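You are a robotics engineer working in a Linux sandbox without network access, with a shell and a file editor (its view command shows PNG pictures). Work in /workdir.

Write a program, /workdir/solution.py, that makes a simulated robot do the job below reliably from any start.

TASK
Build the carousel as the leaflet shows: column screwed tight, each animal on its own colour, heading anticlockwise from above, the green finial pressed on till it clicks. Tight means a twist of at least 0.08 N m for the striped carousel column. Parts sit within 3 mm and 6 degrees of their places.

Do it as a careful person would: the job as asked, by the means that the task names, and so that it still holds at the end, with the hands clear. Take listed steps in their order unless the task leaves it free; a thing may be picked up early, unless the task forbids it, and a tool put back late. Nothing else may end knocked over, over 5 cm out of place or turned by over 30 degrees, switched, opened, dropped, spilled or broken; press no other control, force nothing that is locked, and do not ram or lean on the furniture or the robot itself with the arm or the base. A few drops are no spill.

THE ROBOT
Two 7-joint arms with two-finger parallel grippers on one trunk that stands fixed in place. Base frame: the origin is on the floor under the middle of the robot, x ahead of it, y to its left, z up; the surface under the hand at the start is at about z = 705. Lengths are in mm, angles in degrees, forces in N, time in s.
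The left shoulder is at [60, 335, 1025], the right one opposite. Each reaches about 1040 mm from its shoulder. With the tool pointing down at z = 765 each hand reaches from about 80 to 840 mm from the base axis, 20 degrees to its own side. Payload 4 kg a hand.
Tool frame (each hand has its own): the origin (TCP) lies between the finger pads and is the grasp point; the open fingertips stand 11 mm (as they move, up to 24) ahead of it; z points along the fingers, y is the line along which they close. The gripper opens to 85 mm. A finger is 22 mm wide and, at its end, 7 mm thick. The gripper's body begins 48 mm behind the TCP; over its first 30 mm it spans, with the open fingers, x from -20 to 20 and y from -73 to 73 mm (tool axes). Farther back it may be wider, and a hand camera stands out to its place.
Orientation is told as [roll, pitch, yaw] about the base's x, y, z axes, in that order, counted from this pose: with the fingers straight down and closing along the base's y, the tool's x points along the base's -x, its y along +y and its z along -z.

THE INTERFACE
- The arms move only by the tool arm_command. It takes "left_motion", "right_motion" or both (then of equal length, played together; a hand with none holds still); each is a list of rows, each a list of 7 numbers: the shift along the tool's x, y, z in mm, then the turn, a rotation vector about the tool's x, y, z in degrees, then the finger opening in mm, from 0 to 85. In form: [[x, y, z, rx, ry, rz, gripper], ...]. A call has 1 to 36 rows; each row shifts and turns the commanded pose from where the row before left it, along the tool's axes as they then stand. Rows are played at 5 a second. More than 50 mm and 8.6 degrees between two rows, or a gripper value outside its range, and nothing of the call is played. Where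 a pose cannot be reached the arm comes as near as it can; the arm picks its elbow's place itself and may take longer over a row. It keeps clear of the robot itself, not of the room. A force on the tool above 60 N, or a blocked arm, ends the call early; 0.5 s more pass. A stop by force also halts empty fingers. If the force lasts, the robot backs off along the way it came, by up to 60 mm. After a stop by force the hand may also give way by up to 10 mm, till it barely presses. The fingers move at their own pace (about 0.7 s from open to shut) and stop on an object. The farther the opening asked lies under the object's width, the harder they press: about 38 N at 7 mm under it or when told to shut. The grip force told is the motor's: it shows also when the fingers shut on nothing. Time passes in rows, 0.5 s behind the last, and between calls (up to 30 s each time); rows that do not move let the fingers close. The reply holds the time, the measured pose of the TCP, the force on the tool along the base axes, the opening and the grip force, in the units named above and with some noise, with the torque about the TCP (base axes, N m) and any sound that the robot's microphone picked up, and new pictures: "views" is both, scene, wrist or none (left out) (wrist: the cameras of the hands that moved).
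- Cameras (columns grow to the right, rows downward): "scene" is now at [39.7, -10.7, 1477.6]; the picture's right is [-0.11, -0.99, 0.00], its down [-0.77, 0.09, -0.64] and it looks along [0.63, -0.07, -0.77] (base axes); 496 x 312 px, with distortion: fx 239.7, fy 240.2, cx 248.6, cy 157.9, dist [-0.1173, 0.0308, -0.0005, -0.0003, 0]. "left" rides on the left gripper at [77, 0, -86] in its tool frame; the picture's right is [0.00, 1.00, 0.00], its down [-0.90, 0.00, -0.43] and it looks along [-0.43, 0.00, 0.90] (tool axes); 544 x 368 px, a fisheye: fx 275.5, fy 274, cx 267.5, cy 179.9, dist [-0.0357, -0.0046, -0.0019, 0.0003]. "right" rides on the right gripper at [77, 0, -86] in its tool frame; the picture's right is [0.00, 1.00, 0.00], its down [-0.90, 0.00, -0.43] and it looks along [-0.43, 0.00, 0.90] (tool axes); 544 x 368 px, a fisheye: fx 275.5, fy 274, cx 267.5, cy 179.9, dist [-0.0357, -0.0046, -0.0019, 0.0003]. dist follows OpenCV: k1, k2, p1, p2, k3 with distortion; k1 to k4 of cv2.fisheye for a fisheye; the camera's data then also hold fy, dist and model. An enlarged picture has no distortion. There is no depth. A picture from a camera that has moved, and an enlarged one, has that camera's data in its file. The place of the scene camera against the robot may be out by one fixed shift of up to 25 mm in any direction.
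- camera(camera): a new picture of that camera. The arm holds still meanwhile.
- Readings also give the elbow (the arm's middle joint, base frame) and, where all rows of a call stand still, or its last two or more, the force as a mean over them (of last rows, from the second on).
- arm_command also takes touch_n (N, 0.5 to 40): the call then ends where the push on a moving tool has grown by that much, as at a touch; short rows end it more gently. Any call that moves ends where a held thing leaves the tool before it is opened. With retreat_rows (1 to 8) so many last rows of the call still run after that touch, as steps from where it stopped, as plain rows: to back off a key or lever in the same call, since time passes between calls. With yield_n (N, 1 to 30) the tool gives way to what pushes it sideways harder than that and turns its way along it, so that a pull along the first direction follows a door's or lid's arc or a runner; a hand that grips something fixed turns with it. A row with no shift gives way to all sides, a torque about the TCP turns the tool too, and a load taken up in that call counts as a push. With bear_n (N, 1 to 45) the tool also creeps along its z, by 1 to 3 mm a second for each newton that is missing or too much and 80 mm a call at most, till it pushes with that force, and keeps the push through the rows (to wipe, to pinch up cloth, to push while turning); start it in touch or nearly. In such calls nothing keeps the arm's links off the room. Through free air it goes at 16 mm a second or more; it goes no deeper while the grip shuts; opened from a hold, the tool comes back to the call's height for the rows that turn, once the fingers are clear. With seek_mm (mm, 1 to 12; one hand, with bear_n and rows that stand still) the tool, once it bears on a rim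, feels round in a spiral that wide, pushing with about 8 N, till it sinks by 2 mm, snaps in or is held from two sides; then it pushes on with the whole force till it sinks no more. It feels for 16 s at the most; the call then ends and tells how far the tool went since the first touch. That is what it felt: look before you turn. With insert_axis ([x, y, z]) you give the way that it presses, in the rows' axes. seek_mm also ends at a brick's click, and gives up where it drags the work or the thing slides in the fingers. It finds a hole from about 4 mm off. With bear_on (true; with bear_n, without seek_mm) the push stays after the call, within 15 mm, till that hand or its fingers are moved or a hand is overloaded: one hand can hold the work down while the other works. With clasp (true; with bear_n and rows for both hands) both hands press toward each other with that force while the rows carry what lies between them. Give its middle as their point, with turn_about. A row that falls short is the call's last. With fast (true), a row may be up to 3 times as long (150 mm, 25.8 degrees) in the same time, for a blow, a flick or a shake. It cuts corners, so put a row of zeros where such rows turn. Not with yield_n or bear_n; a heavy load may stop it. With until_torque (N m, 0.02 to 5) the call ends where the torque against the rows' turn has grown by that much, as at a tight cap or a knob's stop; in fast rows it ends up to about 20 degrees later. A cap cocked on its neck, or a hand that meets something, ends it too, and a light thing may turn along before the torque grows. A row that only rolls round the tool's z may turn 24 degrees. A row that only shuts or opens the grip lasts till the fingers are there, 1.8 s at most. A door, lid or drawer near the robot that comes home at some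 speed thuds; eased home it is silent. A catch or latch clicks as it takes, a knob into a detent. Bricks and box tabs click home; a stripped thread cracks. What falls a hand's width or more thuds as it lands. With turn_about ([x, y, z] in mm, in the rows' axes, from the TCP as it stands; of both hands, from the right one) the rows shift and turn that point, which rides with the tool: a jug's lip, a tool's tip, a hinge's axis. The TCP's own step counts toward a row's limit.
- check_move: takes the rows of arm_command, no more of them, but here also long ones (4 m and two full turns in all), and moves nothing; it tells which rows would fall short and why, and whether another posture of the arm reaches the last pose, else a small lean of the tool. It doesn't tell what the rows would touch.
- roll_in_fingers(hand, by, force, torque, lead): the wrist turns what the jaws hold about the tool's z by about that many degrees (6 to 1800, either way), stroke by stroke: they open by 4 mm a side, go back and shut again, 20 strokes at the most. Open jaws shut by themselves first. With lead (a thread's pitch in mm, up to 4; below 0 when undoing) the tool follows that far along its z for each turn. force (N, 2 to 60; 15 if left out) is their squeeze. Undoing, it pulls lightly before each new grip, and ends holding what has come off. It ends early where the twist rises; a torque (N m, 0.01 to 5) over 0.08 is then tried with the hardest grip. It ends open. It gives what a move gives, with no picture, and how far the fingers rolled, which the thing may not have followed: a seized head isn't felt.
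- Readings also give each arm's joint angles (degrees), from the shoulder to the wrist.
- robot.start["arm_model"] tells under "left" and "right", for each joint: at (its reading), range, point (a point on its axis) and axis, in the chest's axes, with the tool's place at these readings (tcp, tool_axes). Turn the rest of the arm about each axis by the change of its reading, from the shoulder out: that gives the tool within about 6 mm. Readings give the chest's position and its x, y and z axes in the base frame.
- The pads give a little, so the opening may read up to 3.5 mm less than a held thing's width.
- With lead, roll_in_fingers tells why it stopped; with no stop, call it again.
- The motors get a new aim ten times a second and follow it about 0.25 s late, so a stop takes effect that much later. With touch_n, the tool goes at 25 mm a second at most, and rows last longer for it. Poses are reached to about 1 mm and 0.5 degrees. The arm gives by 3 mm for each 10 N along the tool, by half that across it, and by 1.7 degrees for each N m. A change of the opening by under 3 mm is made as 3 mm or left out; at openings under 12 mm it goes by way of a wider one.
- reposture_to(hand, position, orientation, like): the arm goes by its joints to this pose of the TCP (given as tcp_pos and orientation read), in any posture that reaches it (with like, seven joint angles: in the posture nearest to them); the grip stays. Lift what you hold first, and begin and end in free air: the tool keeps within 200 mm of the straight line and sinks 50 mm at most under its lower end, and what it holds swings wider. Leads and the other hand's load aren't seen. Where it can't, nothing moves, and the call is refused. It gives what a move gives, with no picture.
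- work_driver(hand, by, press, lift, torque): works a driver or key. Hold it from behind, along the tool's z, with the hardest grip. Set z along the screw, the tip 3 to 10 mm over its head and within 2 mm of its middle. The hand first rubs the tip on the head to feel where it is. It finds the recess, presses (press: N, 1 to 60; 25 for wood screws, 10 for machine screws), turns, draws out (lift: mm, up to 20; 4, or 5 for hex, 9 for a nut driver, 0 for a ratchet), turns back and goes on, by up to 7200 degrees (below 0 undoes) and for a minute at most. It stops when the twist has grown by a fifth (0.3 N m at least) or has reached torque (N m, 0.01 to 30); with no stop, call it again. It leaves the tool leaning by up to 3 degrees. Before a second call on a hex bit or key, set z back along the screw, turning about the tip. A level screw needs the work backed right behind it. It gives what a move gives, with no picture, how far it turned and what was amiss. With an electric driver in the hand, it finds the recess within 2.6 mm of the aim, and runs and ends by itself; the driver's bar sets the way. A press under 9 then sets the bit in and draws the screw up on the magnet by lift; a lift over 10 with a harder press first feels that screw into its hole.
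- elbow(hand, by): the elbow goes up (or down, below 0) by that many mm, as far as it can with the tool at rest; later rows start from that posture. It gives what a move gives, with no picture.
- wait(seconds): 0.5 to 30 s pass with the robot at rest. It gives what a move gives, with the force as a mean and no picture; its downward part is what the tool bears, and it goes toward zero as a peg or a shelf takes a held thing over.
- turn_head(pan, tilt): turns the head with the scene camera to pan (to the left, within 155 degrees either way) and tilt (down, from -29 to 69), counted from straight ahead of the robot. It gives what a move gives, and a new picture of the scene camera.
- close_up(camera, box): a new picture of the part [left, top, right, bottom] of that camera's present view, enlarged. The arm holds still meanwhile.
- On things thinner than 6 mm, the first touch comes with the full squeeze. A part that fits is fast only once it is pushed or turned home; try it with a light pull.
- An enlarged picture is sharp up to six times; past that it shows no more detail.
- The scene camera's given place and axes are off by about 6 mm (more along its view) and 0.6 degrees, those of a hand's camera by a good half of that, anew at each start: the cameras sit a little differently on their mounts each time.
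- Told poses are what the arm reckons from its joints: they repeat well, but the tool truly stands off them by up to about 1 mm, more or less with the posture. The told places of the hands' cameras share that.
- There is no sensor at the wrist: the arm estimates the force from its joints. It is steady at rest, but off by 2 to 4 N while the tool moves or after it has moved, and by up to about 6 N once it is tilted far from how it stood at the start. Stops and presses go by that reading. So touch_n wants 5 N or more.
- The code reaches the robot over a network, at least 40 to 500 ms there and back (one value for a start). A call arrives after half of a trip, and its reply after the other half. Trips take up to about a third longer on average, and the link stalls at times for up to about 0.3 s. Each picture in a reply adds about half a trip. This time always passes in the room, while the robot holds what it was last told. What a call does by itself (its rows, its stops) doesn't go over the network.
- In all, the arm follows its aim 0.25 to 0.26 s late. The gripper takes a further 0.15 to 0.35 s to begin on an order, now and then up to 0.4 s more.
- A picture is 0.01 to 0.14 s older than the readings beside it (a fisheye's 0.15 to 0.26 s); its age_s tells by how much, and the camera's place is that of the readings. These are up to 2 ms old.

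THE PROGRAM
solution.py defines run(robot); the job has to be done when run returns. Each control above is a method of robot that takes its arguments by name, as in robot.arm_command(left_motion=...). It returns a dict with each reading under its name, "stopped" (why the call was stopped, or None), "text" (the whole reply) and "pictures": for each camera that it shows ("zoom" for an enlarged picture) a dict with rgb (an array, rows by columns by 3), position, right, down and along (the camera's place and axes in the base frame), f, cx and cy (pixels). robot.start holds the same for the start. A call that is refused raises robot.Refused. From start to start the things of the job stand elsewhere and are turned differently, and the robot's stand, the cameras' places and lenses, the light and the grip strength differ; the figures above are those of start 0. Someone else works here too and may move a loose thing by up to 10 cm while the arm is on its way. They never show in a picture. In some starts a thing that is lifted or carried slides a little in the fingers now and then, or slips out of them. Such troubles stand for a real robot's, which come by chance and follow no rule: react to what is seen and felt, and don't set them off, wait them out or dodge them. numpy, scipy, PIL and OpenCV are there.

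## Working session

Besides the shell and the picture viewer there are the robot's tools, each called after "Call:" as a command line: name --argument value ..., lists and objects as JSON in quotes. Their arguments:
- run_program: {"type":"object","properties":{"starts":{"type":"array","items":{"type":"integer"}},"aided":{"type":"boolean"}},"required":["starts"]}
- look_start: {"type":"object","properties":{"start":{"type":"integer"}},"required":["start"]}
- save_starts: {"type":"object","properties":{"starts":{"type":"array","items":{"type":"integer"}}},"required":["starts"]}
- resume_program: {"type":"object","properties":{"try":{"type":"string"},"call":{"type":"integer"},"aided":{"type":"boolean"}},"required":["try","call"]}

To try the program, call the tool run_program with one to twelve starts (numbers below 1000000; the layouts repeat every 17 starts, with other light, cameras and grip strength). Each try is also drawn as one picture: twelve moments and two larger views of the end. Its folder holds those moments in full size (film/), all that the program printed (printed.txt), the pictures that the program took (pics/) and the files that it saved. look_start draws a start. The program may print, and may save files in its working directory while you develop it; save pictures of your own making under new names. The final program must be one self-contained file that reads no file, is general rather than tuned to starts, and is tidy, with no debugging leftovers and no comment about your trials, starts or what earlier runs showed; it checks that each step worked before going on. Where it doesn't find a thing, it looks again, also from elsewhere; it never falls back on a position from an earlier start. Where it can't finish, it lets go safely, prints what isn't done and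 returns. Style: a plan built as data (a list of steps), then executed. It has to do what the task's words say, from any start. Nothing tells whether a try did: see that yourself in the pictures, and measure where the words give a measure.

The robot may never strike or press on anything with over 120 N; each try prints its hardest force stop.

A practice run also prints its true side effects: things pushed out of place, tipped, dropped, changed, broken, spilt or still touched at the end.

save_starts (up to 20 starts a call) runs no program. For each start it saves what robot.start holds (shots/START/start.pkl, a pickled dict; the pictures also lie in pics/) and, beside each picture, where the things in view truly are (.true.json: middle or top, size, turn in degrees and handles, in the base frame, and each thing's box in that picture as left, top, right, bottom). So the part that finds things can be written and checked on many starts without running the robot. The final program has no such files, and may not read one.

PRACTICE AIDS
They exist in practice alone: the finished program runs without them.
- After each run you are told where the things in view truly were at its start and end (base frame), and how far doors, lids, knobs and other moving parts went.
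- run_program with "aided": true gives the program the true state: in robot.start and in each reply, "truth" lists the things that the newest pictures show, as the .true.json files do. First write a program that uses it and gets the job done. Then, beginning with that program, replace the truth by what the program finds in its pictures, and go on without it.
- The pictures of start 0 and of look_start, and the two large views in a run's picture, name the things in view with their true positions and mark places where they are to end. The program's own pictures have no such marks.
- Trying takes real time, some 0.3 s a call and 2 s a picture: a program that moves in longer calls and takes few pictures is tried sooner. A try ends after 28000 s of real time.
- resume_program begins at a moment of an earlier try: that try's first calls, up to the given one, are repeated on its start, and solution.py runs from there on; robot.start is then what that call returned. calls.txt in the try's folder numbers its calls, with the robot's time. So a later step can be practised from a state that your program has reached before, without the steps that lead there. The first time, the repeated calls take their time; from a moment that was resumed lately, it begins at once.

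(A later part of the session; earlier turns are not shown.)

Call:
run_program --starts '[2,5,6]' --aided true

```text
start 2: the program ran to its end; ended at 1144 s after 581 calls; force stops 0; side effects: none; picture: runs/022_start2/film.png
truly, at the start (base frame, mm): carousel foot middle [541.0, -106.0, 741.0], turned -87.0 degrees; wooden spacer ring middle [652.0, 69.0, 717.0], turned -97.0 degrees; carousel platform middle [622.0, 224.0, 725.0], turned -77.0 degrees; carousel pole middle [490.0, -289.0, 761.0], turned -83.0 degrees; carousel pole middle [540.0, -283.0, 761.0], turned -83.0 degrees; carousel pole middle [589.0, -277.0, 761.0], turned -83.0 degrees; carousel pole middle [639.0, -271.0, 761.0], turned -83.0 degrees; carousel dog middle [509.0, 273.0, 732.0], turned -89.0 degrees; carousel duck middle [488.0, -379.0, 731.0], turned 92.0 degrees; carousel fish middle [497.0, 160.0, 729.0], turned -109.0 degrees; carousel rabbit middle [502.0, -479.0, 733.0], turned -73.0 degrees; carousel canopy middle [612.0, -425.0, 730.0], turned -73.0 degrees; striped carousel column middle [573.0, 79.0, 765.0], turned -97.0 degrees; carousel finial middle [497.0, 81.0, 724.0], turned -97.0 degrees; wooden play tray middle [577.0, -384.0, 718.0], turned -83.0 degrees; wooden play tray middle [586.0, 178.0, 712.0], turned -97.0 degrees
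truly, at the end (base frame, mm): carousel foot middle [543.0, -109.0, 741.0], turned -88.0 degrees; wooden spacer ring middle [543.0, -109.0, 731.0], turned -109.0 degrees; carousel platform middle [543.0, -110.0, 751.0], turned 166.0 degrees; carousel pole middle [498.0, -137.0, 790.0], turned 164.0 degrees; carousel pole middle [570.0, -155.0, 790.0], turned -159.0 degrees; carousel pole middle [589.0, -82.0, 790.0], turned 166.0 degrees; carousel pole middle [516.0, -64.0, 790.0], turned -56.0 degrees; carousel dog middle [499.0, -138.0, 772.0], turned -59.0 degrees; carousel duck middle [571.0, -155.0, 771.0], turned 31.0 degrees; carousel fish middle [589.0, -82.0, 769.0], turned 120.0 degrees; carousel rabbit middle [516.0, -65.0, 773.0], turned -149.0 degrees; carousel canopy middle [543.0, -109.0, 847.0], turned -14.0 degrees; striped carousel column middle [543.0, -109.0, 820.0], turned -112.0 degrees; carousel finial middle [543.0, -109.0, 880.0], turned -129.0 degrees; wooden play tray middle [577.0, -384.0, 718.0], turned -83.0 degrees; middle birch drawer middle [581.0, -528.0, 591.0], slid to 0.0 (shut 0.0, open 304.0)
truly, parts that move: top grey drawer slides from 0 (shut) to 296 (open) mm: 0 at the start, 0 to 0 on the way, 0 at the end; middle birch drawer slides from 0 (shut) to 304 (open) mm: 0 at the start, 0 to 0 on the way, 0 at the end; left birch drawer slides from 0 (shut) to 304 (open) mm: 0 at the start, 0 to 0 on the way, 0 at the end
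The carousel is built.

start 5: the program ran to its end; ended at 948 s after 505 calls; force stops 0; side effects: none; picture: runs/022_start5/film.png
truly, at the start (base frame, mm): carousel foot middle [638.0, -105.0, 741.0], turned 91.0 degrees; wooden spacer ring middle [723.0, 110.0, 717.0], turned -95.0 degrees; carousel platform middle [687.0, 264.0, 725.0], turned -75.0 degrees; carousel pole middle [561.0, -291.0, 761.0], turned -91.0 degrees; carousel pole middle [611.0, -292.0, 761.0], turned -91.0 degrees; carousel pole middle [661.0, -293.0, 761.0], turned -91.0 degrees; carousel pole middle [711.0, -294.0, 761.0], turned -91.0 degrees; carousel dog middle [573.0, 309.0, 732.0], turned -87.0 degrees; carousel duck middle [630.0, -327.0, 731.0], turned -166.0 degrees; carousel fish middle [565.0, 196.0, 729.0], turned -107.0 degrees; carousel rabbit middle [585.0, -565.0, 731.0], turned -157.0 degrees; carousel canopy middle [663.0, -443.0, 730.0], turned -81.0 degrees; striped carousel column middle [643.0, 118.0, 765.0], turned -95.0 degrees; carousel finial middle [568.0, 117.0, 724.0], turned -95.0 degrees; wooden play tray middle [634.0, -398.0, 718.0], turned -91.0 degrees; blue stacking ring middle [835.0, -320.0, 714.0], turned -90.0 degrees
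truly, at the end (base frame, mm): carousel foot middle [639.0, -106.0, 741.0], turned 90.0 degrees; wooden spacer ring middle [639.0, -106.0, 731.0], turned -102.0 degrees; carousel platform middle [639.0, -106.0, 751.0], turned -136.0 degrees; carousel pole middle [639.0, -159.0, 790.0], turned -49.0 degrees; carousel pole middle [692.0, -107.0, 790.0], turned -107.0 degrees; carousel pole middle [640.0, -53.0, 790.0], turned -132.0 degrees; carousel pole middle [586.0, -105.0, 790.0], turned -169.0 degrees; carousel dog middle [639.0, -159.0, 772.0], turned -1.0 degrees; carousel duck middle [692.0, -107.0, 771.0], turned 89.0 degrees; carousel fish middle [640.0, -54.0, 769.0], turned -179.0 degrees; carousel rabbit middle [586.0, -106.0, 773.0], turned -91.0 degrees; carousel canopy middle [639.0, -106.0, 847.0], turned -45.0 degrees; striped carousel column middle [639.0, -106.0, 820.0], turned -111.0 degrees; carousel finial middle [639.0, -106.0, 880.0], turned -126.0 degrees; wooden play tray middle [634.0, -397.0, 718.0], turned -91.0 degrees
truly, parts that move: top grey drawer slides from 0 (shut) to 296 (open) mm: 0 at the start, 0 to 0 on the way, 0 at the end; left birch drawer slides from 0 (shut) to 304 (open) mm: 0 at the start, 0 to 0 on the way, 0 at the end; middle birch drawer slides from 0 (shut) to 304 (open) mm: 0 at the start, 0 to 0 on the way, 0 at the end
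Trouble with the duck on its colour: the duck is not as it was
Trouble with the duck on its colour: the duck is not where it was
The carousel is built.

start 6: the program ran to its end; ended at 852 s after 555 calls; force stops 0; side effects: none; picture: runs/022_start6/film.png
truly, at the start (base frame, mm): carousel foot middle [613.0, -22.0, 741.0], turned 78.0 degrees; wooden spacer ring middle [762.0, 149.0, 717.0], turned -88.0 degrees; carousel platform middle [707.0, 297.0, 725.0], turned -68.0 degrees; carousel pole middle [611.0, -207.0, 761.0], turned -95.0 degrees; carousel pole middle [661.0, -211.0, 761.0], turned -95.0 degrees; carousel pole middle [711.0, -215.0, 761.0], turned -95.0 degrees; carousel pole middle [760.0, -219.0, 761.0], turned -95.0 degrees; carousel dog middle [588.0, 326.0, 732.0], turned -80.0 degrees; carousel duck middle [591.0, -295.0, 731.0], turned 80.0 degrees; carousel fish middle [595.0, 213.0, 729.0], turned -100.0 degrees; carousel rabbit middle [585.0, -396.0, 733.0], turned -85.0 degrees; carousel canopy middle [704.0, -365.0, 730.0], turned -85.0 degrees; striped carousel column middle [682.0, 146.0, 765.0], turned -88.0 degrees; carousel finial middle [608.0, 135.0, 724.0], turned -88.0 degrees; wooden play tray middle [679.0, 246.0, 712.0], turned -88.0 degrees; wooden play tray middle [677.0, -318.0, 718.0], turned -95.0 degrees
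truly, at the end (base frame, mm): carousel foot middle [614.0, -23.0, 741.0], turned 77.0 degrees; wooden spacer ring middle [614.0, -23.0, 731.0], turned -94.0 degrees; carousel platform middle [615.0, -23.0, 751.0], turned -143.0 degrees; carousel pole middle [607.0, -76.0, 790.0], turned -157.0 degrees; carousel pole middle [667.0, -31.0, 790.0], turned -133.0 degrees; carousel pole middle [622.0, 29.0, 790.0], turned -109.0 degrees; carousel pole middle [562.0, -15.0, 790.0], turned -129.0 degrees; carousel dog middle [608.0, -76.0, 772.0], turned -9.0 degrees; carousel duck middle [667.0, -31.0, 771.0], turned 81.0 degrees; carousel fish middle [622.0, 29.0, 769.0], turned 172.0 degrees; carousel rabbit middle [563.0, -16.0, 773.0], turned -99.0 degrees; carousel canopy middle [614.0, -23.0, 847.0], turned -53.0 degrees; striped carousel column middle [614.0, -23.0, 820.0], turned -106.0 degrees; carousel finial middle [614.0, -23.0, 880.0], turned -166.0 degrees
truly, parts that move: top grey drawer slides from 0 (shut) to 296 (open) mm: 0 at the start, 0 to 0 on the way, 0 at the end; left birch drawer slides from 0 (shut) to 304 (open) mm: 0 at the start, 0 to 0 on the way, 0 at the end; middle birch drawer slides from 0 (shut) to 304 (open) mm: 0 at the start, 0 to 0 on the way, 0 at the end
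Trouble with the ring on the axle: the ring is not as it was
Trouble with the ring on the axle: the ring is not where it was
The carousel is built.
```

```bash
cd /workdir/dev; for s in 2 5 6; do echo "== $s"; python3 lg.py 022_start$s | grep -v "^ MOVE.*turn\|Not done" | cut -c1-165 | head -60; done
```

```text
== 2
##### 022_start2
= 10 pink pole in its hole call 286 t 532 cpu 41
 LOWERED pink pole height -2.7 [-0.7   0.14]
 FIT pink pole seated [96] (496.8,-134.2,740.0) y-59.6 t(-1.3,3.1) 0.88 217  T d(2.5,2.0,-0.1) y-59 t1
= 11 dog on its colour call 303 t 564 cpu 44
= 12 duck on its colour call 344 t 652 cpu 55
= 13 fish on its colour call 364 t 697 cpu 60
= 14 rabbit on its colour call 397 t 773 cpu 73
 MOVE rabbit right cost 63 width 20+13 y-73 l0 y-150 l0 STAGE cpu 93
 FIT rabbit held [145] (579.3,119.2,744.1) y-149.7 t(0.0,-0.1) 0.94 115  T d(0.2,0.2,2.5) y-150 t0
 FIT rabbit seated [154] (515.5,-63.5,751.5) y-149.1 t(-0.5,0.0) 0.65 90  T d(0.4,0.7,0.9) y-149 t0
= 16 duck still heading right call 450 t 910 cpu 108
 FIT duck seated [158] (569.4,-153.2,752.4) y30.7 t(1.3,0.0) 0.55 92  T d(-0.6,0.9,0.9) y30 t0
 FIT duck seated [160] (568.9,-153.5,752.4) y30.5 t(1.5,0.5) 0.59 98  T d(-1.0,0.5,0.9) y30 t0
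 FIT duck seated [162] (568.7,-154.1,753.3) y30.0 t(-0.1,0.2) 0.65 111  T d(-1.3,0.5,1.8) y30 t0
= 24 finial on spindle call 492 t 988 cpu 120
 LOWERED finial height 5.5 [0.15 0.27]
 LOWERED finial height 6.9 [0.91 0.45]
 LOWERED finial height 4.9 [0.74 0.25]
 LOWERED finial height 4.9 [ 0.03 -0.83]
 LOWERED finial height 6.4 [ 0.59 -0.  ]
= 25 finial pressed home call 544 t 1084 cpu 130
 #578 t1137 l 2 (544.4,-108.7,921.4) y135 l0 F(-0,0,-1) M-0.07 o0.0 q88,18 heard: snap
= 26 hands clear call 580 t 1137 cpu 131
!! The carousel is built.
  last: 26
== 5
##### 022_start5
= 5 column on stud call 84 t 176 cpu 33
  in hand change (-0.2,0.3,-2.0) (-0.0,-0.0,0.0)
= 8 yellow pole in its hole call 237 t 400 cpu 43
 FIT yellow pole held [71] (684.8,-80.1,771.9) y14.8 t(0.4,0.2) 0.76 94  T d(-0.0,0.6,-2.1) y-75 t0
 LOWERED yellow pole height -2.8 [0.17 1.1 ]
 FIT yellow pole seated [73] (684.0,-78.9,740.0) y-59.9 t(0.0,0.1) 0.64 157  T d(0.1,1.1,-0.0) y-76 t1
= 11 dog on its colour call 291 t 486 cpu 53
= 12 duck on its colour call 333 t 558 cpu 63
 FIT duck hover [106] (630.8,-325.3,711.3) y-166.1 t(0.1,-0.1) 0.01 2  T d(43.7,27.4,-0.2) y-166 t0
!! Trouble with the duck on its colour: the duck is not as it was
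 FIT duck measured [107] (604.2,-316.2,730.6) y-158.6 t(92.5,44.3) 0.15 20  T d(25.4,19.1,-4.5) y-166 t0
!! Trouble with the duck on its colour: the duck is not where it was
= 13 fish on its colour call 362 t 626 cpu 72
= 14 rabbit on its colour call 400 t 698 cpu 83
 MOVE rabbit right cost 76 width 58+13 y113 l8 y-59 l18 STAGE cpu 98
 MOVE rabbit left cost 61 width 20+13 y-150 l0 y150 l0 STAGE cpu 138
= 25 finial pressed home call 493 t 929 cpu 160
 #501 t942 r 1 (639.1,-106.1,917.4) y-165 l1 F(-2,-4,13) M-0.06 o0.0 q75,-5 heard: snap
= 26 hands clear call 504 t 943 cpu 161
!! The carousel is built.
  last: 26
== 6
##### 022_start6
= 0 left tray surveyed call 0 t 0 cpu 2
 FIT platform spotted [3] (713.9,301.2,710.4) y-22.7 t(-0.1,-0.0) 0.96 589  T d(6.9,4.3,-0.6) y-68 t0
= 3 ring on axle call 49 t 86 cpu 15
 FIT ring hover [33] (762.6,148.6,711.1) y0.3 t(0.0,0.0) 0.0 0  T d(4.6,-50.4,0.1) y-87 t0
!! Trouble with the ring on the axle: the ring is not as it was
 FIT ring measured [34] (758.0,170.4,713.1) y1.1 t(7.6,-0.1) 0.03 5  T d(-0.1,-29.4,2.1) y-87 t0
!! Trouble with the ring on the axle: the ring is not where it was
= 4 platform on ring call 78 t 140 cpu 24
 LOWERED platform height -2.8 [-0.3  -0.34]
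= 7 red pole in its hole call 232 t 338 cpu 34
 FIT red pole seated [71] (651.8,-60.9,739.9) y-45.7 t(-0.8,1.7) 0.92 225  T d(2.2,0.7,-0.1) y-105 t1
= 8 yellow pole in its hole call 249 t 363 cpu 38
 LOWERED yellow pole height -2.9 [0.83 0.29]
 FIT yellow pole seated [78] (651.9,14.0,740.0) y-45.9 t(1.5,-2.3) 0.67 162  T d(-2.1,-0.3,-0.1) y-76 t0
= 11 dog on its colour call 301 t 439 cpu 48
= 12 duck on its colour call 340 t 507 cpu 60
= 13 fish on its colour call 373 t 563 cpu 69
= 14 rabbit on its colour call 419 t 646 cpu 86
= 22 pink pole set upright call 469 t 720 cpu 101
 FIT pink pole seated [169] (562.4,-15.8,740.0) y-98.2 t(0.5,-0.1) 0.59 107  T d(0.3,-0.2,-0.0) y-129 t0
= 23 canopy on poles call 474 t 727 cpu 102
 FIT canopy seated [176] (615.6,-23.7,828.2) y-97.7 t(-0.0,-0.0) 0.58 176  T d(1.6,0.3,0.2) y-53 t0
= 24 finial on spindle call 494 t 759 cpu 108
 LOWERED finial height 4.8 [-0.13 -0.56]
 LOWERED finial height 5.3 [0.73 0.24]
 LOWERED finial height 3.4 [0.37 0.46]
= 25 finial pressed home call 536 t 823 cpu 115
 #551 t846 r 1 (615.8,-22.2,917.4) y-150 l1 F(-2,-0,19) M0.14 o0.0 q78,5 heard: snap
= 26 hands clear call 554 t 847 cpu 116
!! The carousel is built.
  last: 26
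```

Call:
run_program --starts '[7,10,12,13]' --aided true

```text
start 7: the program ran to its end; ended at 871 s after 555 calls; force stops 0; side effects: none; picture: runs/023_start7/film.png
truly, at the start (base frame, mm): carousel foot middle [707.0, -78.0, 741.0], turned 124.0 degrees; wooden spacer ring middle [806.0, 92.0, 717.0], turned -94.0 degrees; carousel platform middle [767.0, 246.0, 725.0], turned -74.0 degrees; carousel pole middle [639.0, -281.0, 761.0], turned -86.0 degrees; carousel pole middle [689.0, -277.0, 761.0], turned -86.0 degrees; carousel pole middle [738.0, -273.0, 761.0], turned -86.0 degrees; carousel pole middle [788.0, -270.0, 761.0], turned -86.0 degrees; carousel dog middle [652.0, 288.0, 732.0], turned -86.0 degrees; carousel duck middle [633.0, -371.0, 731.0], turned 89.0 degrees; carousel fish middle [647.0, 174.0, 729.0], turned -106.0 degrees; carousel rabbit middle [700.0, -578.0, 727.0], turned 119.0 degrees; carousel canopy middle [755.0, -423.0, 730.0], turned -76.0 degrees; striped carousel column middle [726.0, 98.0, 765.0], turned -94.0 degrees; carousel finial middle [651.0, 95.0, 724.0], turned -94.0 degrees; wooden play tray middle [722.0, -380.0, 718.0], turned -86.0 degrees
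truly, at the end (base frame, mm): carousel foot middle [709.0, -77.0, 741.0], turned 121.0 degrees; wooden spacer ring middle [709.0, -77.0, 731.0], turned 178.0 degrees; carousel platform middle [709.0, -77.0, 751.0], turned -16.0 degrees; carousel pole middle [756.0, -52.0, 790.0], turned -19.0 degrees; carousel pole middle [684.0, -31.0, 790.0], turned -141.0 degrees; carousel pole middle [663.0, -103.0, 790.0], turned -15.0 degrees; carousel pole middle [735.0, -124.0, 790.0], turned -96.0 degrees; carousel dog middle [755.0, -51.0, 772.0], turned 119.0 degrees; carousel duck middle [682.0, -31.0, 771.0], turned -152.0 degrees; carousel fish middle [663.0, -102.0, 769.0], turned -61.0 degrees; carousel rabbit middle [735.0, -123.0, 773.0], turned 27.0 degrees; carousel canopy middle [709.0, -77.0, 847.0], turned -16.0 degrees; striped carousel column middle [709.0, -77.0, 820.0], turned -112.0 degrees; carousel finial middle [709.0, -77.0, 880.0], turned -125.0 degrees
truly, parts that move: top grey drawer slides from 0 (shut) to 296 (open) mm: 0 at the start, 0 to 0 on the way, 0 at the end; left birch drawer slides from 0 (shut) to 304 (open) mm: 0 at the start, 0 to 0 on the way, 0 at the end; middle birch drawer slides from 0 (shut) to 304 (open) mm: 0 at the start, 0 to 0 on the way, 0 at the end
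Trouble with the fish on its colour: the fish is not as it was
Trouble with the fish on its colour: the fish is not where it was
The carousel is built.

start 10: the program ran to its end; ended at 1036 s after 562 calls; force stops 0; side effects: none; picture: runs/023_start10/film.png
truly, at the start (base frame, mm): carousel foot middle [654.0, -120.0, 741.0], turned -125.0 degrees; wooden spacer ring middle [801.0, 100.0, 717.0], turned -89.0 degrees; carousel platform middle [749.0, 250.0, 725.0], turned -69.0 degrees; carousel pole middle [660.0, -295.0, 761.0], turned -90.0 degrees; carousel pole middle [710.0, -295.0, 761.0], turned -90.0 degrees; carousel pole middle [760.0, -295.0, 761.0], turned -90.0 degrees; carousel pole middle [810.0, -295.0, 761.0], turned -90.0 degrees; carousel dog middle [631.0, 282.0, 732.0], turned -81.0 degrees; carousel duck middle [647.0, -384.0, 731.0], turned 85.0 degrees; carousel fish middle [635.0, 168.0, 729.0], turned -101.0 degrees; carousel rabbit middle [718.0, -583.0, 727.0], turned 11.0 degrees; carousel canopy middle [765.0, -445.0, 730.0], turned -80.0 degrees; striped carousel column middle [721.0, 99.0, 765.0], turned -89.0 degrees; carousel finial middle [646.0, 90.0, 724.0], turned -89.0 degrees; wooden play tray middle [735.0, -400.0, 718.0], turned -90.0 degrees; wooden play tray middle [720.0, 199.0, 712.0], turned -89.0 degrees
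truly, at the end (base frame, mm): carousel foot middle [656.0, -122.0, 741.0], turned -132.0 degrees; wooden spacer ring middle [656.0, -122.0, 731.0], turned -112.0 degrees; carousel platform middle [656.0, -122.0, 751.0], turned -112.0 degrees; carousel pole middle [677.0, -171.0, 790.0], turned -25.0 degrees; carousel pole middle [705.0, -101.0, 790.0], turned -64.0 degrees; carousel pole middle [635.0, -73.0, 790.0], turned -21.0 degrees; carousel pole middle [607.0, -142.0, 790.0], turned -20.0 degrees; carousel dog middle [677.0, -170.0, 772.0], turned 24.0 degrees; carousel duck middle [705.0, -101.0, 771.0], turned 113.0 degrees; carousel fish middle [635.0, -74.0, 769.0], turned -155.0 degrees; carousel rabbit middle [608.0, -143.0, 773.0], turned -69.0 degrees; carousel canopy middle [656.0, -122.0, 847.0], turned -21.0 degrees; striped carousel column middle [656.0, -122.0, 820.0], turned -111.0 degrees; carousel finial middle [656.0, -122.0, 880.0], turned -124.0 degrees
truly, parts that move: top grey drawer slides from 0 (shut) to 296 (open) mm: 0 at the start, 0 to 0 on the way, 0 at the end; left birch drawer slides from 0 (shut) to 304 (open) mm: 0 at the start, 0 to 0 on the way, 0 at the end; middle birch drawer slides from 0 (shut) to 304 (open) mm: 0 at the start, 0 to 0 on the way, 0 at the end
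The carousel is built.

start 12: the program ran to its end; ended at 752 s after 472 calls; force stops 0; side effects: none; picture: runs/023_start12/film.png
truly, at the start (base frame, mm): carousel foot middle [598.0, -111.0, 741.0], turned 40.0 degrees; wooden spacer ring middle [695.0, 58.0, 717.0], turned -96.0 degrees; carousel platform middle [660.0, 213.0, 725.0], turned -76.0 degrees; carousel pole middle [560.0, -295.0, 761.0], turned -90.0 degrees; carousel pole middle [610.0, -295.0, 761.0], turned -90.0 degrees; carousel pole middle [660.0, -295.0, 761.0], turned -90.0 degrees; carousel pole middle [710.0, -295.0, 761.0], turned -90.0 degrees; carousel dog middle [546.0, 258.0, 732.0], turned -88.0 degrees; carousel duck middle [542.0, -335.0, 731.0], turned -1.0 degrees; carousel fish middle [538.0, 144.0, 729.0], turned -108.0 degrees; carousel rabbit middle [535.0, -520.0, 733.0], turned -105.0 degrees; carousel canopy middle [665.0, -445.0, 730.0], turned -80.0 degrees; striped carousel column middle [615.0, 66.0, 765.0], turned -96.0 degrees; carousel finial middle [540.0, 65.0, 724.0], turned -96.0 degrees; wooden play tray middle [625.0, 166.0, 712.0], turned -96.0 degrees; wooden play tray middle [635.0, -400.0, 718.0], turned -90.0 degrees
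truly, at the end (base frame, mm): carousel foot middle [598.0, -111.0, 741.0], turned 39.0 degrees; wooden spacer ring middle [599.0, -111.0, 731.0], turned -93.0 degrees; carousel platform middle [599.0, -110.0, 751.0], turned -46.0 degrees; carousel pole middle [651.0, -112.0, 790.0], turned -47.0 degrees; carousel pole middle [599.0, -58.0, 790.0], turned -15.0 degrees; carousel pole middle [546.0, -109.0, 790.0], turned -103.0 degrees; carousel pole middle [598.0, -164.0, 790.0], turned -16.0 degrees; carousel dog middle [651.0, -110.0, 772.0], turned 88.0 degrees; carousel duck middle [598.0, -58.0, 771.0], turned -180.0 degrees; carousel fish middle [546.0, -110.0, 769.0], turned -91.0 degrees; carousel rabbit middle [598.0, -163.0, 773.0], turned -2.0 degrees; carousel canopy middle [599.0, -111.0, 847.0], turned -46.0 degrees; striped carousel column middle [598.0, -111.0, 820.0], turned -113.0 degrees; carousel finial middle [598.0, -111.0, 880.0], turned -127.0 degrees; wooden play tray middle [635.0, -401.0, 718.0], turned -90.0 degrees
truly, parts that move: top grey drawer slides from 0 (shut) to 296 (open) mm: 0 at the start, 0 to 0 on the way, 0 at the end; left birch drawer slides from 0 (shut) to 304 (open) mm: 0 at the start, 0 to 0 on the way, 0 at the end; middle birch drawer slides from 0 (shut) to 304 (open) mm: 0 at the start, 0 to 0 on the way, 0 at the end
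Trouble with the ring on the axle: the ring is not as it was
The carousel is built.

start 13: the program ran to its end; ended at 927 s after 533 calls; force stops 0; side effects: none; picture: runs/023_start13/film.png
truly, at the start (base frame, mm): carousel foot middle [674.0, 49.0, 741.0], turned -67.0 degrees; wooden spacer ring middle [770.0, 215.0, 717.0], turned -103.0 degrees; carousel platform middle [753.0, 372.0, 725.0], turned -83.0 degrees; carousel pole middle [605.0, -159.0, 761.0], turned -88.0 degrees; carousel pole middle [655.0, -158.0, 761.0], turned -88.0 degrees; carousel pole middle [705.0, -156.0, 761.0], turned -88.0 degrees; carousel pole middle [755.0, -155.0, 761.0], turned -88.0 degrees; carousel dog middle [646.0, 431.0, 732.0], turned -95.0 degrees; carousel duck middle [595.0, -249.0, 731.0], turned 87.0 degrees; carousel fish middle [624.0, 319.0, 729.0], turned -115.0 degrees; carousel rabbit middle [602.0, -377.0, 733.0], turned 100.0 degrees; carousel canopy middle [715.0, -306.0, 730.0], turned -78.0 degrees; striped carousel column middle [692.0, 232.0, 765.0], turned -103.0 degrees; carousel finial middle [617.0, 241.0, 724.0], turned -103.0 degrees; wooden play tray middle [684.0, -262.0, 718.0], turned -88.0 degrees; wooden play tray middle [713.0, 330.0, 712.0], turned -103.0 degrees
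truly, at the end (base frame, mm): carousel foot middle [675.0, 48.0, 741.0], turned -68.0 degrees; wooden spacer ring middle [676.0, 48.0, 731.0], turned -172.0 degrees; carousel platform middle [676.0, 48.0, 751.0], turned -145.0 degrees; carousel pole middle [666.0, -4.0, 790.0], turned -85.0 degrees; carousel pole middle [728.0, 39.0, 790.0], turned 92.0 degrees; carousel pole middle [685.0, 101.0, 790.0], turned -58.0 degrees; carousel pole middle [623.0, 58.0, 790.0], turned -69.0 degrees; carousel dog middle [667.0, -5.0, 772.0], turned -11.0 degrees; carousel duck middle [728.0, 40.0, 771.0], turned 79.0 degrees; carousel fish middle [685.0, 101.0, 769.0], turned 170.0 degrees; carousel rabbit middle [624.0, 57.0, 773.0], turned -101.0 degrees; carousel canopy middle [676.0, 48.0, 847.0], turned -55.0 degrees; striped carousel column middle [675.0, 48.0, 820.0], turned -118.0 degrees; carousel finial middle [675.0, 48.0, 880.0], turned -169.0 degrees
truly, parts that move: top grey drawer slides from 0 (shut) to 296 (open) mm: 0 at the start, 0 to 0 on the way, 0 at the end; left birch drawer slides from 0 (shut) to 304 (open) mm: 0 at the start, 0 to 0 on the way, 0 at the end; middle birch drawer slides from 0 (shut) to 304 (open) mm: 0 at the start, 0 to 0 on the way, 0 at the end
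The carousel is built.
```

View /workdir/runs/023_start13/film.png

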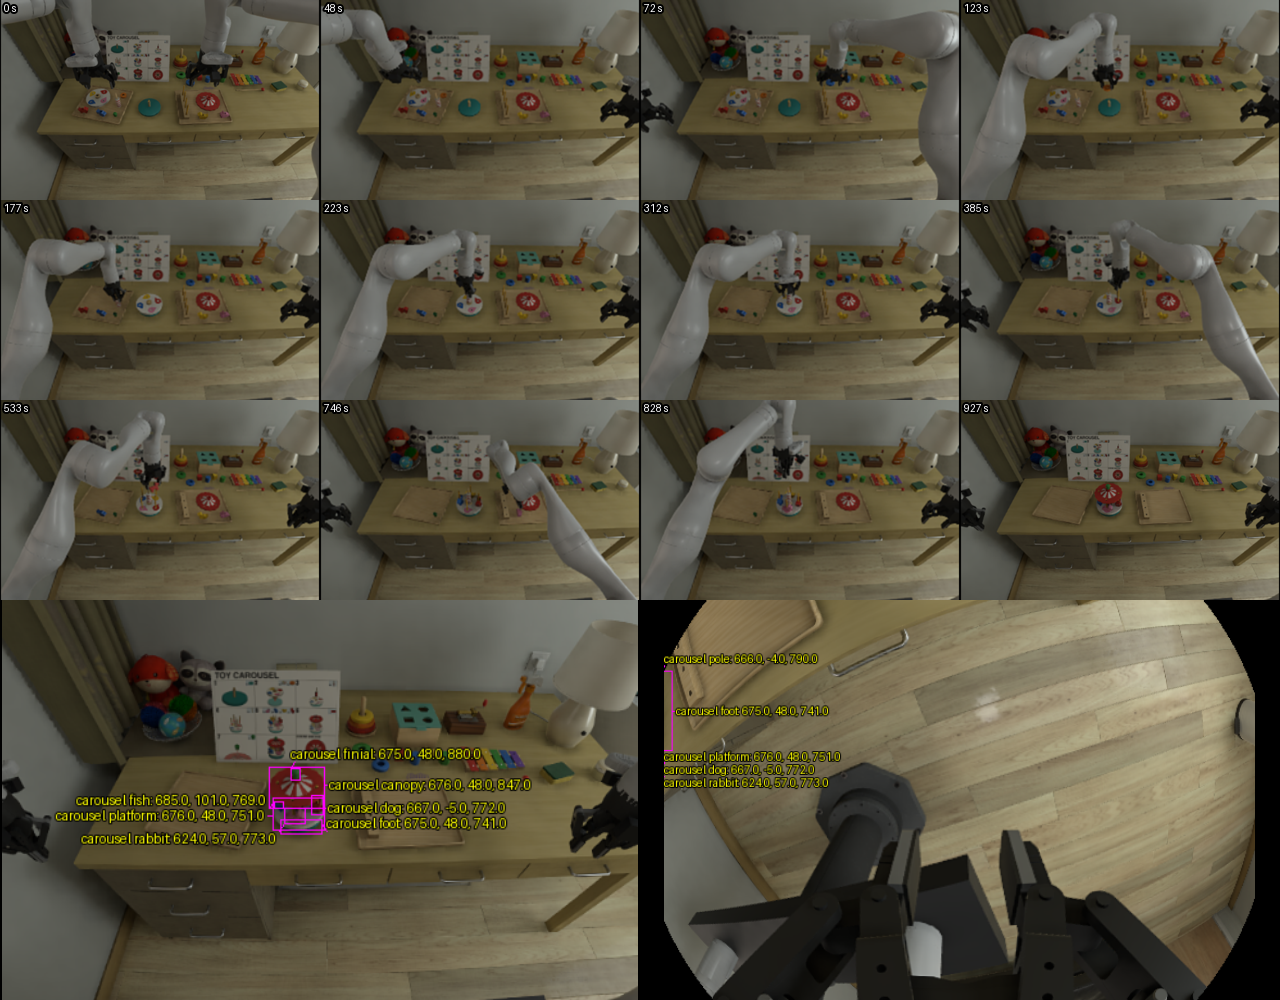

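```bash
cd /workdir/dev; ls ../runs/023_start13 | grep -v "^s[0-9]\|^f[0-9]\|^state"; for s in 7 10 12 13; do echo "== $s"; python3 lg.py 023_start$s | grep -v "^ MOVE.*turn\|Not done\|^= " | cut -c1-150 | head -24; done
```

```text
calls.txt
film
film.png
log.txt
pics
printed.txt
solution.py
== 7
##### 023_start7
 FIT fish spotted [15] (645.4,175.2,711.0) y-106.0 t(0.0,-0.1) 0.57 107  T d(-1.6,1.3,-0.1) y-106 t0
 FIT fish spotted [19] (645.6,175.2,711.0) y-106.0 t(-0.0,-0.1) 0.57 107  T d(-1.5,1.3,-0.1) y-106 t0
 FIT fish spotted [32] (924.7,-320.9,705.0) y-166.8 t(0.1,-0.3) 0.62 20  T d(277.6,-494.9,-6.1) y-106 t0
 FIT fish spotted [36] (926.2,-328.0,705.1) y-178.5 t(-11.1,-2.5) 0.79 16  T d(278.5,-498.5,-6.3) y-106 t0
 FIT fish spotted [39] (645.2,175.2,711.0) y-106.0 t(-0.0,-0.1) 0.57 107  T d(-1.8,1.3,-0.1) y-106 t0
 FIT fish spotted [41] (645.2,175.3,711.0) y-106.0 t(-0.0,-0.1) 0.57 107  T d(-1.8,1.3,-0.1) y-106 t0
 FIT foot seated [52] (705.0,-75.0,704.2) y0.2 t(-0.0,-0.0) 1.0 159  T d(-2.1,3.0,-0.8) y124 t0
 FIT ring seated [53] (707.3,-77.1,727.2) y-0.1 t(0.0,0.6) 0.9 158  T d(0.4,0.9,2.2) y-77 t0
 FIT foot seated [58] (706.2,-75.8,704.9) y-1.7 t(0.0,0.0) 0.87 143  T d(-0.8,2.2,-0.1) y124 t0
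 FIT column seated [69] (706.1,-76.2,769.2) y-44.4 t(0.2,0.0) 0.63 128  T d(-0.8,0.7,-0.3) y-109 t0
 FIT pink pole hover [99] (785.9,-269.6,711.0) y4.3 t(0.0,-0.0) 0.91 202  T d(-2.2,-0.6,-0.0) y-85 t0
 LOWERED pink pole height -3.6 [-0.31  0.01]
 FIT dog seated [122] (659.9,-93.4,753.2) y-70.9 t(0.1,0.1) 0.78 116  T d(0.3,1.7,2.2) y-71 t0
 FIT fish hover [146] (646.2,173.7,711.4) y-106.2 t(-0.1,-0.1) 0.0 0  T d(-39.8,31.8,0.3) y-103 t0
!! Trouble with the fish on its colour: the fish is not as it was
 FIT fish measured [147] (668.8,164.6,712.0) y167.8 t(1.2,-1.5) 0.25 36  T d(-17.6,22.3,0.9) y-103 t0
!! Trouble with the fish on its colour: the fish is not where it was
 FIT fish measured [150] (685.4,141.8,711.3) y-103.5 t(-0.0,-0.0) 0.64 125  T d(-0.6,-0.1,0.2) y-103 t0
 FIT fish hover [151] (684.8,141.8,711.4) y-103.4 t(-0.1,-0.0) 0.67 115  T d(-1.2,-0.2,0.3) y-103 t0
 FIT fish held [155] (705.9,-131.4,861.4) y-3.8 t(-0.1,0.0) 0.62 85  T d(-0.1,-1.3,-1.7) y-4 t0
 FIT fish seated [157] (705.7,-132.2,751.8) y-3.9 t(-3.6,-0.2) 0.92 139  T d(-0.4,-2.1,0.7) y-4 t0
 MOVE rabbit right cost 92 width 20+13 y119 l0 y180 l0 STAGE cpu 100
 FIT rabbit held [160] (660.0,-354.5,742.4) y-179.5 t(0.1,0.0) 0.93 114  T d(-0.1,-0.5,2.7) y-179 t0
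== 10
##### 023_start10
 FIT platform spotted [3] (750.6,244.1,712.6) y-24.4 t(-0.3,-0.4) 0.91 565  T d(1.5,-5.8,1.6) y-69 t0
 FIT platform seated [53] (653.1,-123.1,737.2) y-60.0 t(-0.0,-0.0) 0.95 437  T d(0.1,-2.1,0.2) y-105 t0
 FIT platform seated [54] (653.1,-123.1,736.9) y-60.2 t(-0.0,0.0) 0.95 414  T d(0.1,-2.1,-0.1) y-105 t0
 FIT platform seated [56] (653.9,-123.2,737.0) y-60.3 t(-0.0,0.0) 0.95 411  T d(-0.1,-2.2,-0.0) y-105 t0
 FIT platform seated [57] (655.4,-124.1,736.8) y-65.2 t(-0.0,0.0) 0.96 548  T d(0.4,-2.1,-0.2) y-110 t0
 LOWERED red pole height -2.6 [0.41 0.77]
 LOWERED yellow pole height -3.0 [ 0.16 -0.41]
 FIT pink pole held [84] (606.7,-143.3,773.0) y157.8 t(1.0,0.1) 0.88 36  T d(0.8,-0.1,-0.0) y68 t1
 MOVE duck right cost 54 width 58+13 y175 l1 y120 l1 STAGE cpu 79
 FIT rabbit seated [139] (606.2,-143.0,752.1) y-69.9 t(-1.2,1.8) 0.56 85  T d(-1.1,0.4,1.5) y-68 t0
 FIT duck seated [145] None 0 0
 FIT platform seated [168] (656.3,-124.1,736.7) y-67.0 t(-0.0,-0.0) 0.94 263  T d(0.3,-2.1,-0.3) y-112 t0
 LOWERED finial height 5.2 [-0.04  0.39]
 LOWERED finial height 5.9 [-0.03 -0.22]
 LOWERED finial height 4.7 [0.88 0.38]
 LOWERED finial height 4.5 [ 0.13 -0.17]
 LOWERED finial height 5.9 [0.49 0.44]
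 LOWERED finial height 5.0 [-0.21  0.76]
 LOWERED finial height 5.8 [-0.43  0.43]
 LOWERED finial height 4.7 [ 0.2  -0.38]
 #558 t1029 r 1 (656.9,-122.9,918.7) y-165 l0 F(-2,-2,8) M0.05 o0.0 q78,-1 heard: snap
!! The carousel is built.
  last: 26
== 12
##### 023_start12
 FIT ring hover [33] (696.6,57.2,711.1) y2.3 t(0.0,0.0) 0.02 4  T d(29.6,-12.8,0.1) y-97 t0
!! Trouble with the ring on the axle: the ring is not as it was
 FIT dog held [95] (624.3,-157.9,861.8) y30.2 t(0.0,0.3) 0.6 86  T d(-0.8,-0.4,-0.2) y30 t0
 FIT dog seated [97] (626.1,-158.3,753.5) y29.7 t(-3.6,-2.2) 0.78 119  T d(0.0,-1.5,2.5) y30 t0
 FIT fish held [118] (544.0,-110.0,861.0) y-91.9 t(-0.2,0.4) 0.52 74  T d(-0.9,0.1,-0.1) y-92 t1
 LOWERED rabbit height -3.2 [2.2  0.37]
 LOWERED finial height 4.2 [0.52 0.33]
 LOWERED finial height 4.7 [-0.29  0.06]
 FIT finial held [164] (597.9,-111.8,897.2) y-30.9 t(-0.4,-0.3) 0.64 84  T d(-0.2,-0.7,-0.2) y-126 t6
 #468 t745 r 1 (599.6,-111.3,917.2) y-150 l1 F(-2,-2,19) M0.07 o0.0 q-80,-145 heard: snap
!! The carousel is built.
  last: 26
== 13
##### 023_start13
 FIT tray  [1] (714.9,328.7,704.8) y-12.4 t(-0.0,0.0) 0.41 77  T d(1.9,-1.3,-0.2) y-103 t0
 FIT blue pole seated [80] (661.8,98.7,740.0) y-75.0 t(-0.9,-2.5) 0.91 220  T d(-2.3,0.5,-0.1) y-31 t0
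 FIT dog seated [102] (640.1,8.0,742.9) y-43.8 t(0.3,-0.1) 0.71 108  T d(1.7,-0.7,-8.1) y-44 t0
 FIT pink pole seated [106] (636.6,84.8,740.0) y-133.2 t(0.2,0.7) 0.66 162  T d(-0.8,-0.3,0.0) y-72 t0
 MOVE rabbit right cost 96 width 20+13 y100 l1 y180 l0 STAGE cpu 82
 FIT rabbit seated [147] (624.0,57.4,752.2) y-100.3 t(-0.6,-0.0) 0.58 80  T d(-0.0,0.5,1.6) y-101 t0
 FIT dog seated [151] (665.7,-3.5,752.1) y-10.6 t(-0.1,0.4) 0.66 111  T d(-0.3,1.4,1.1) y-10 t0
 FIT duck seated [153] None 0 0
 FIT finial seated [187] (674.0,48.0,866.2) y-99.9 t(-0.1,-0.2) 0.97 165  T d(-1.1,0.0,-2.2) y-170 t0
 #529 t920 l 1 (674.9,48.1,917.3) y150 l7 F(-3,4,18) M-0.19 o0.0 q76,-8 heard: snap
!! The carousel is built.
  last: 26
```

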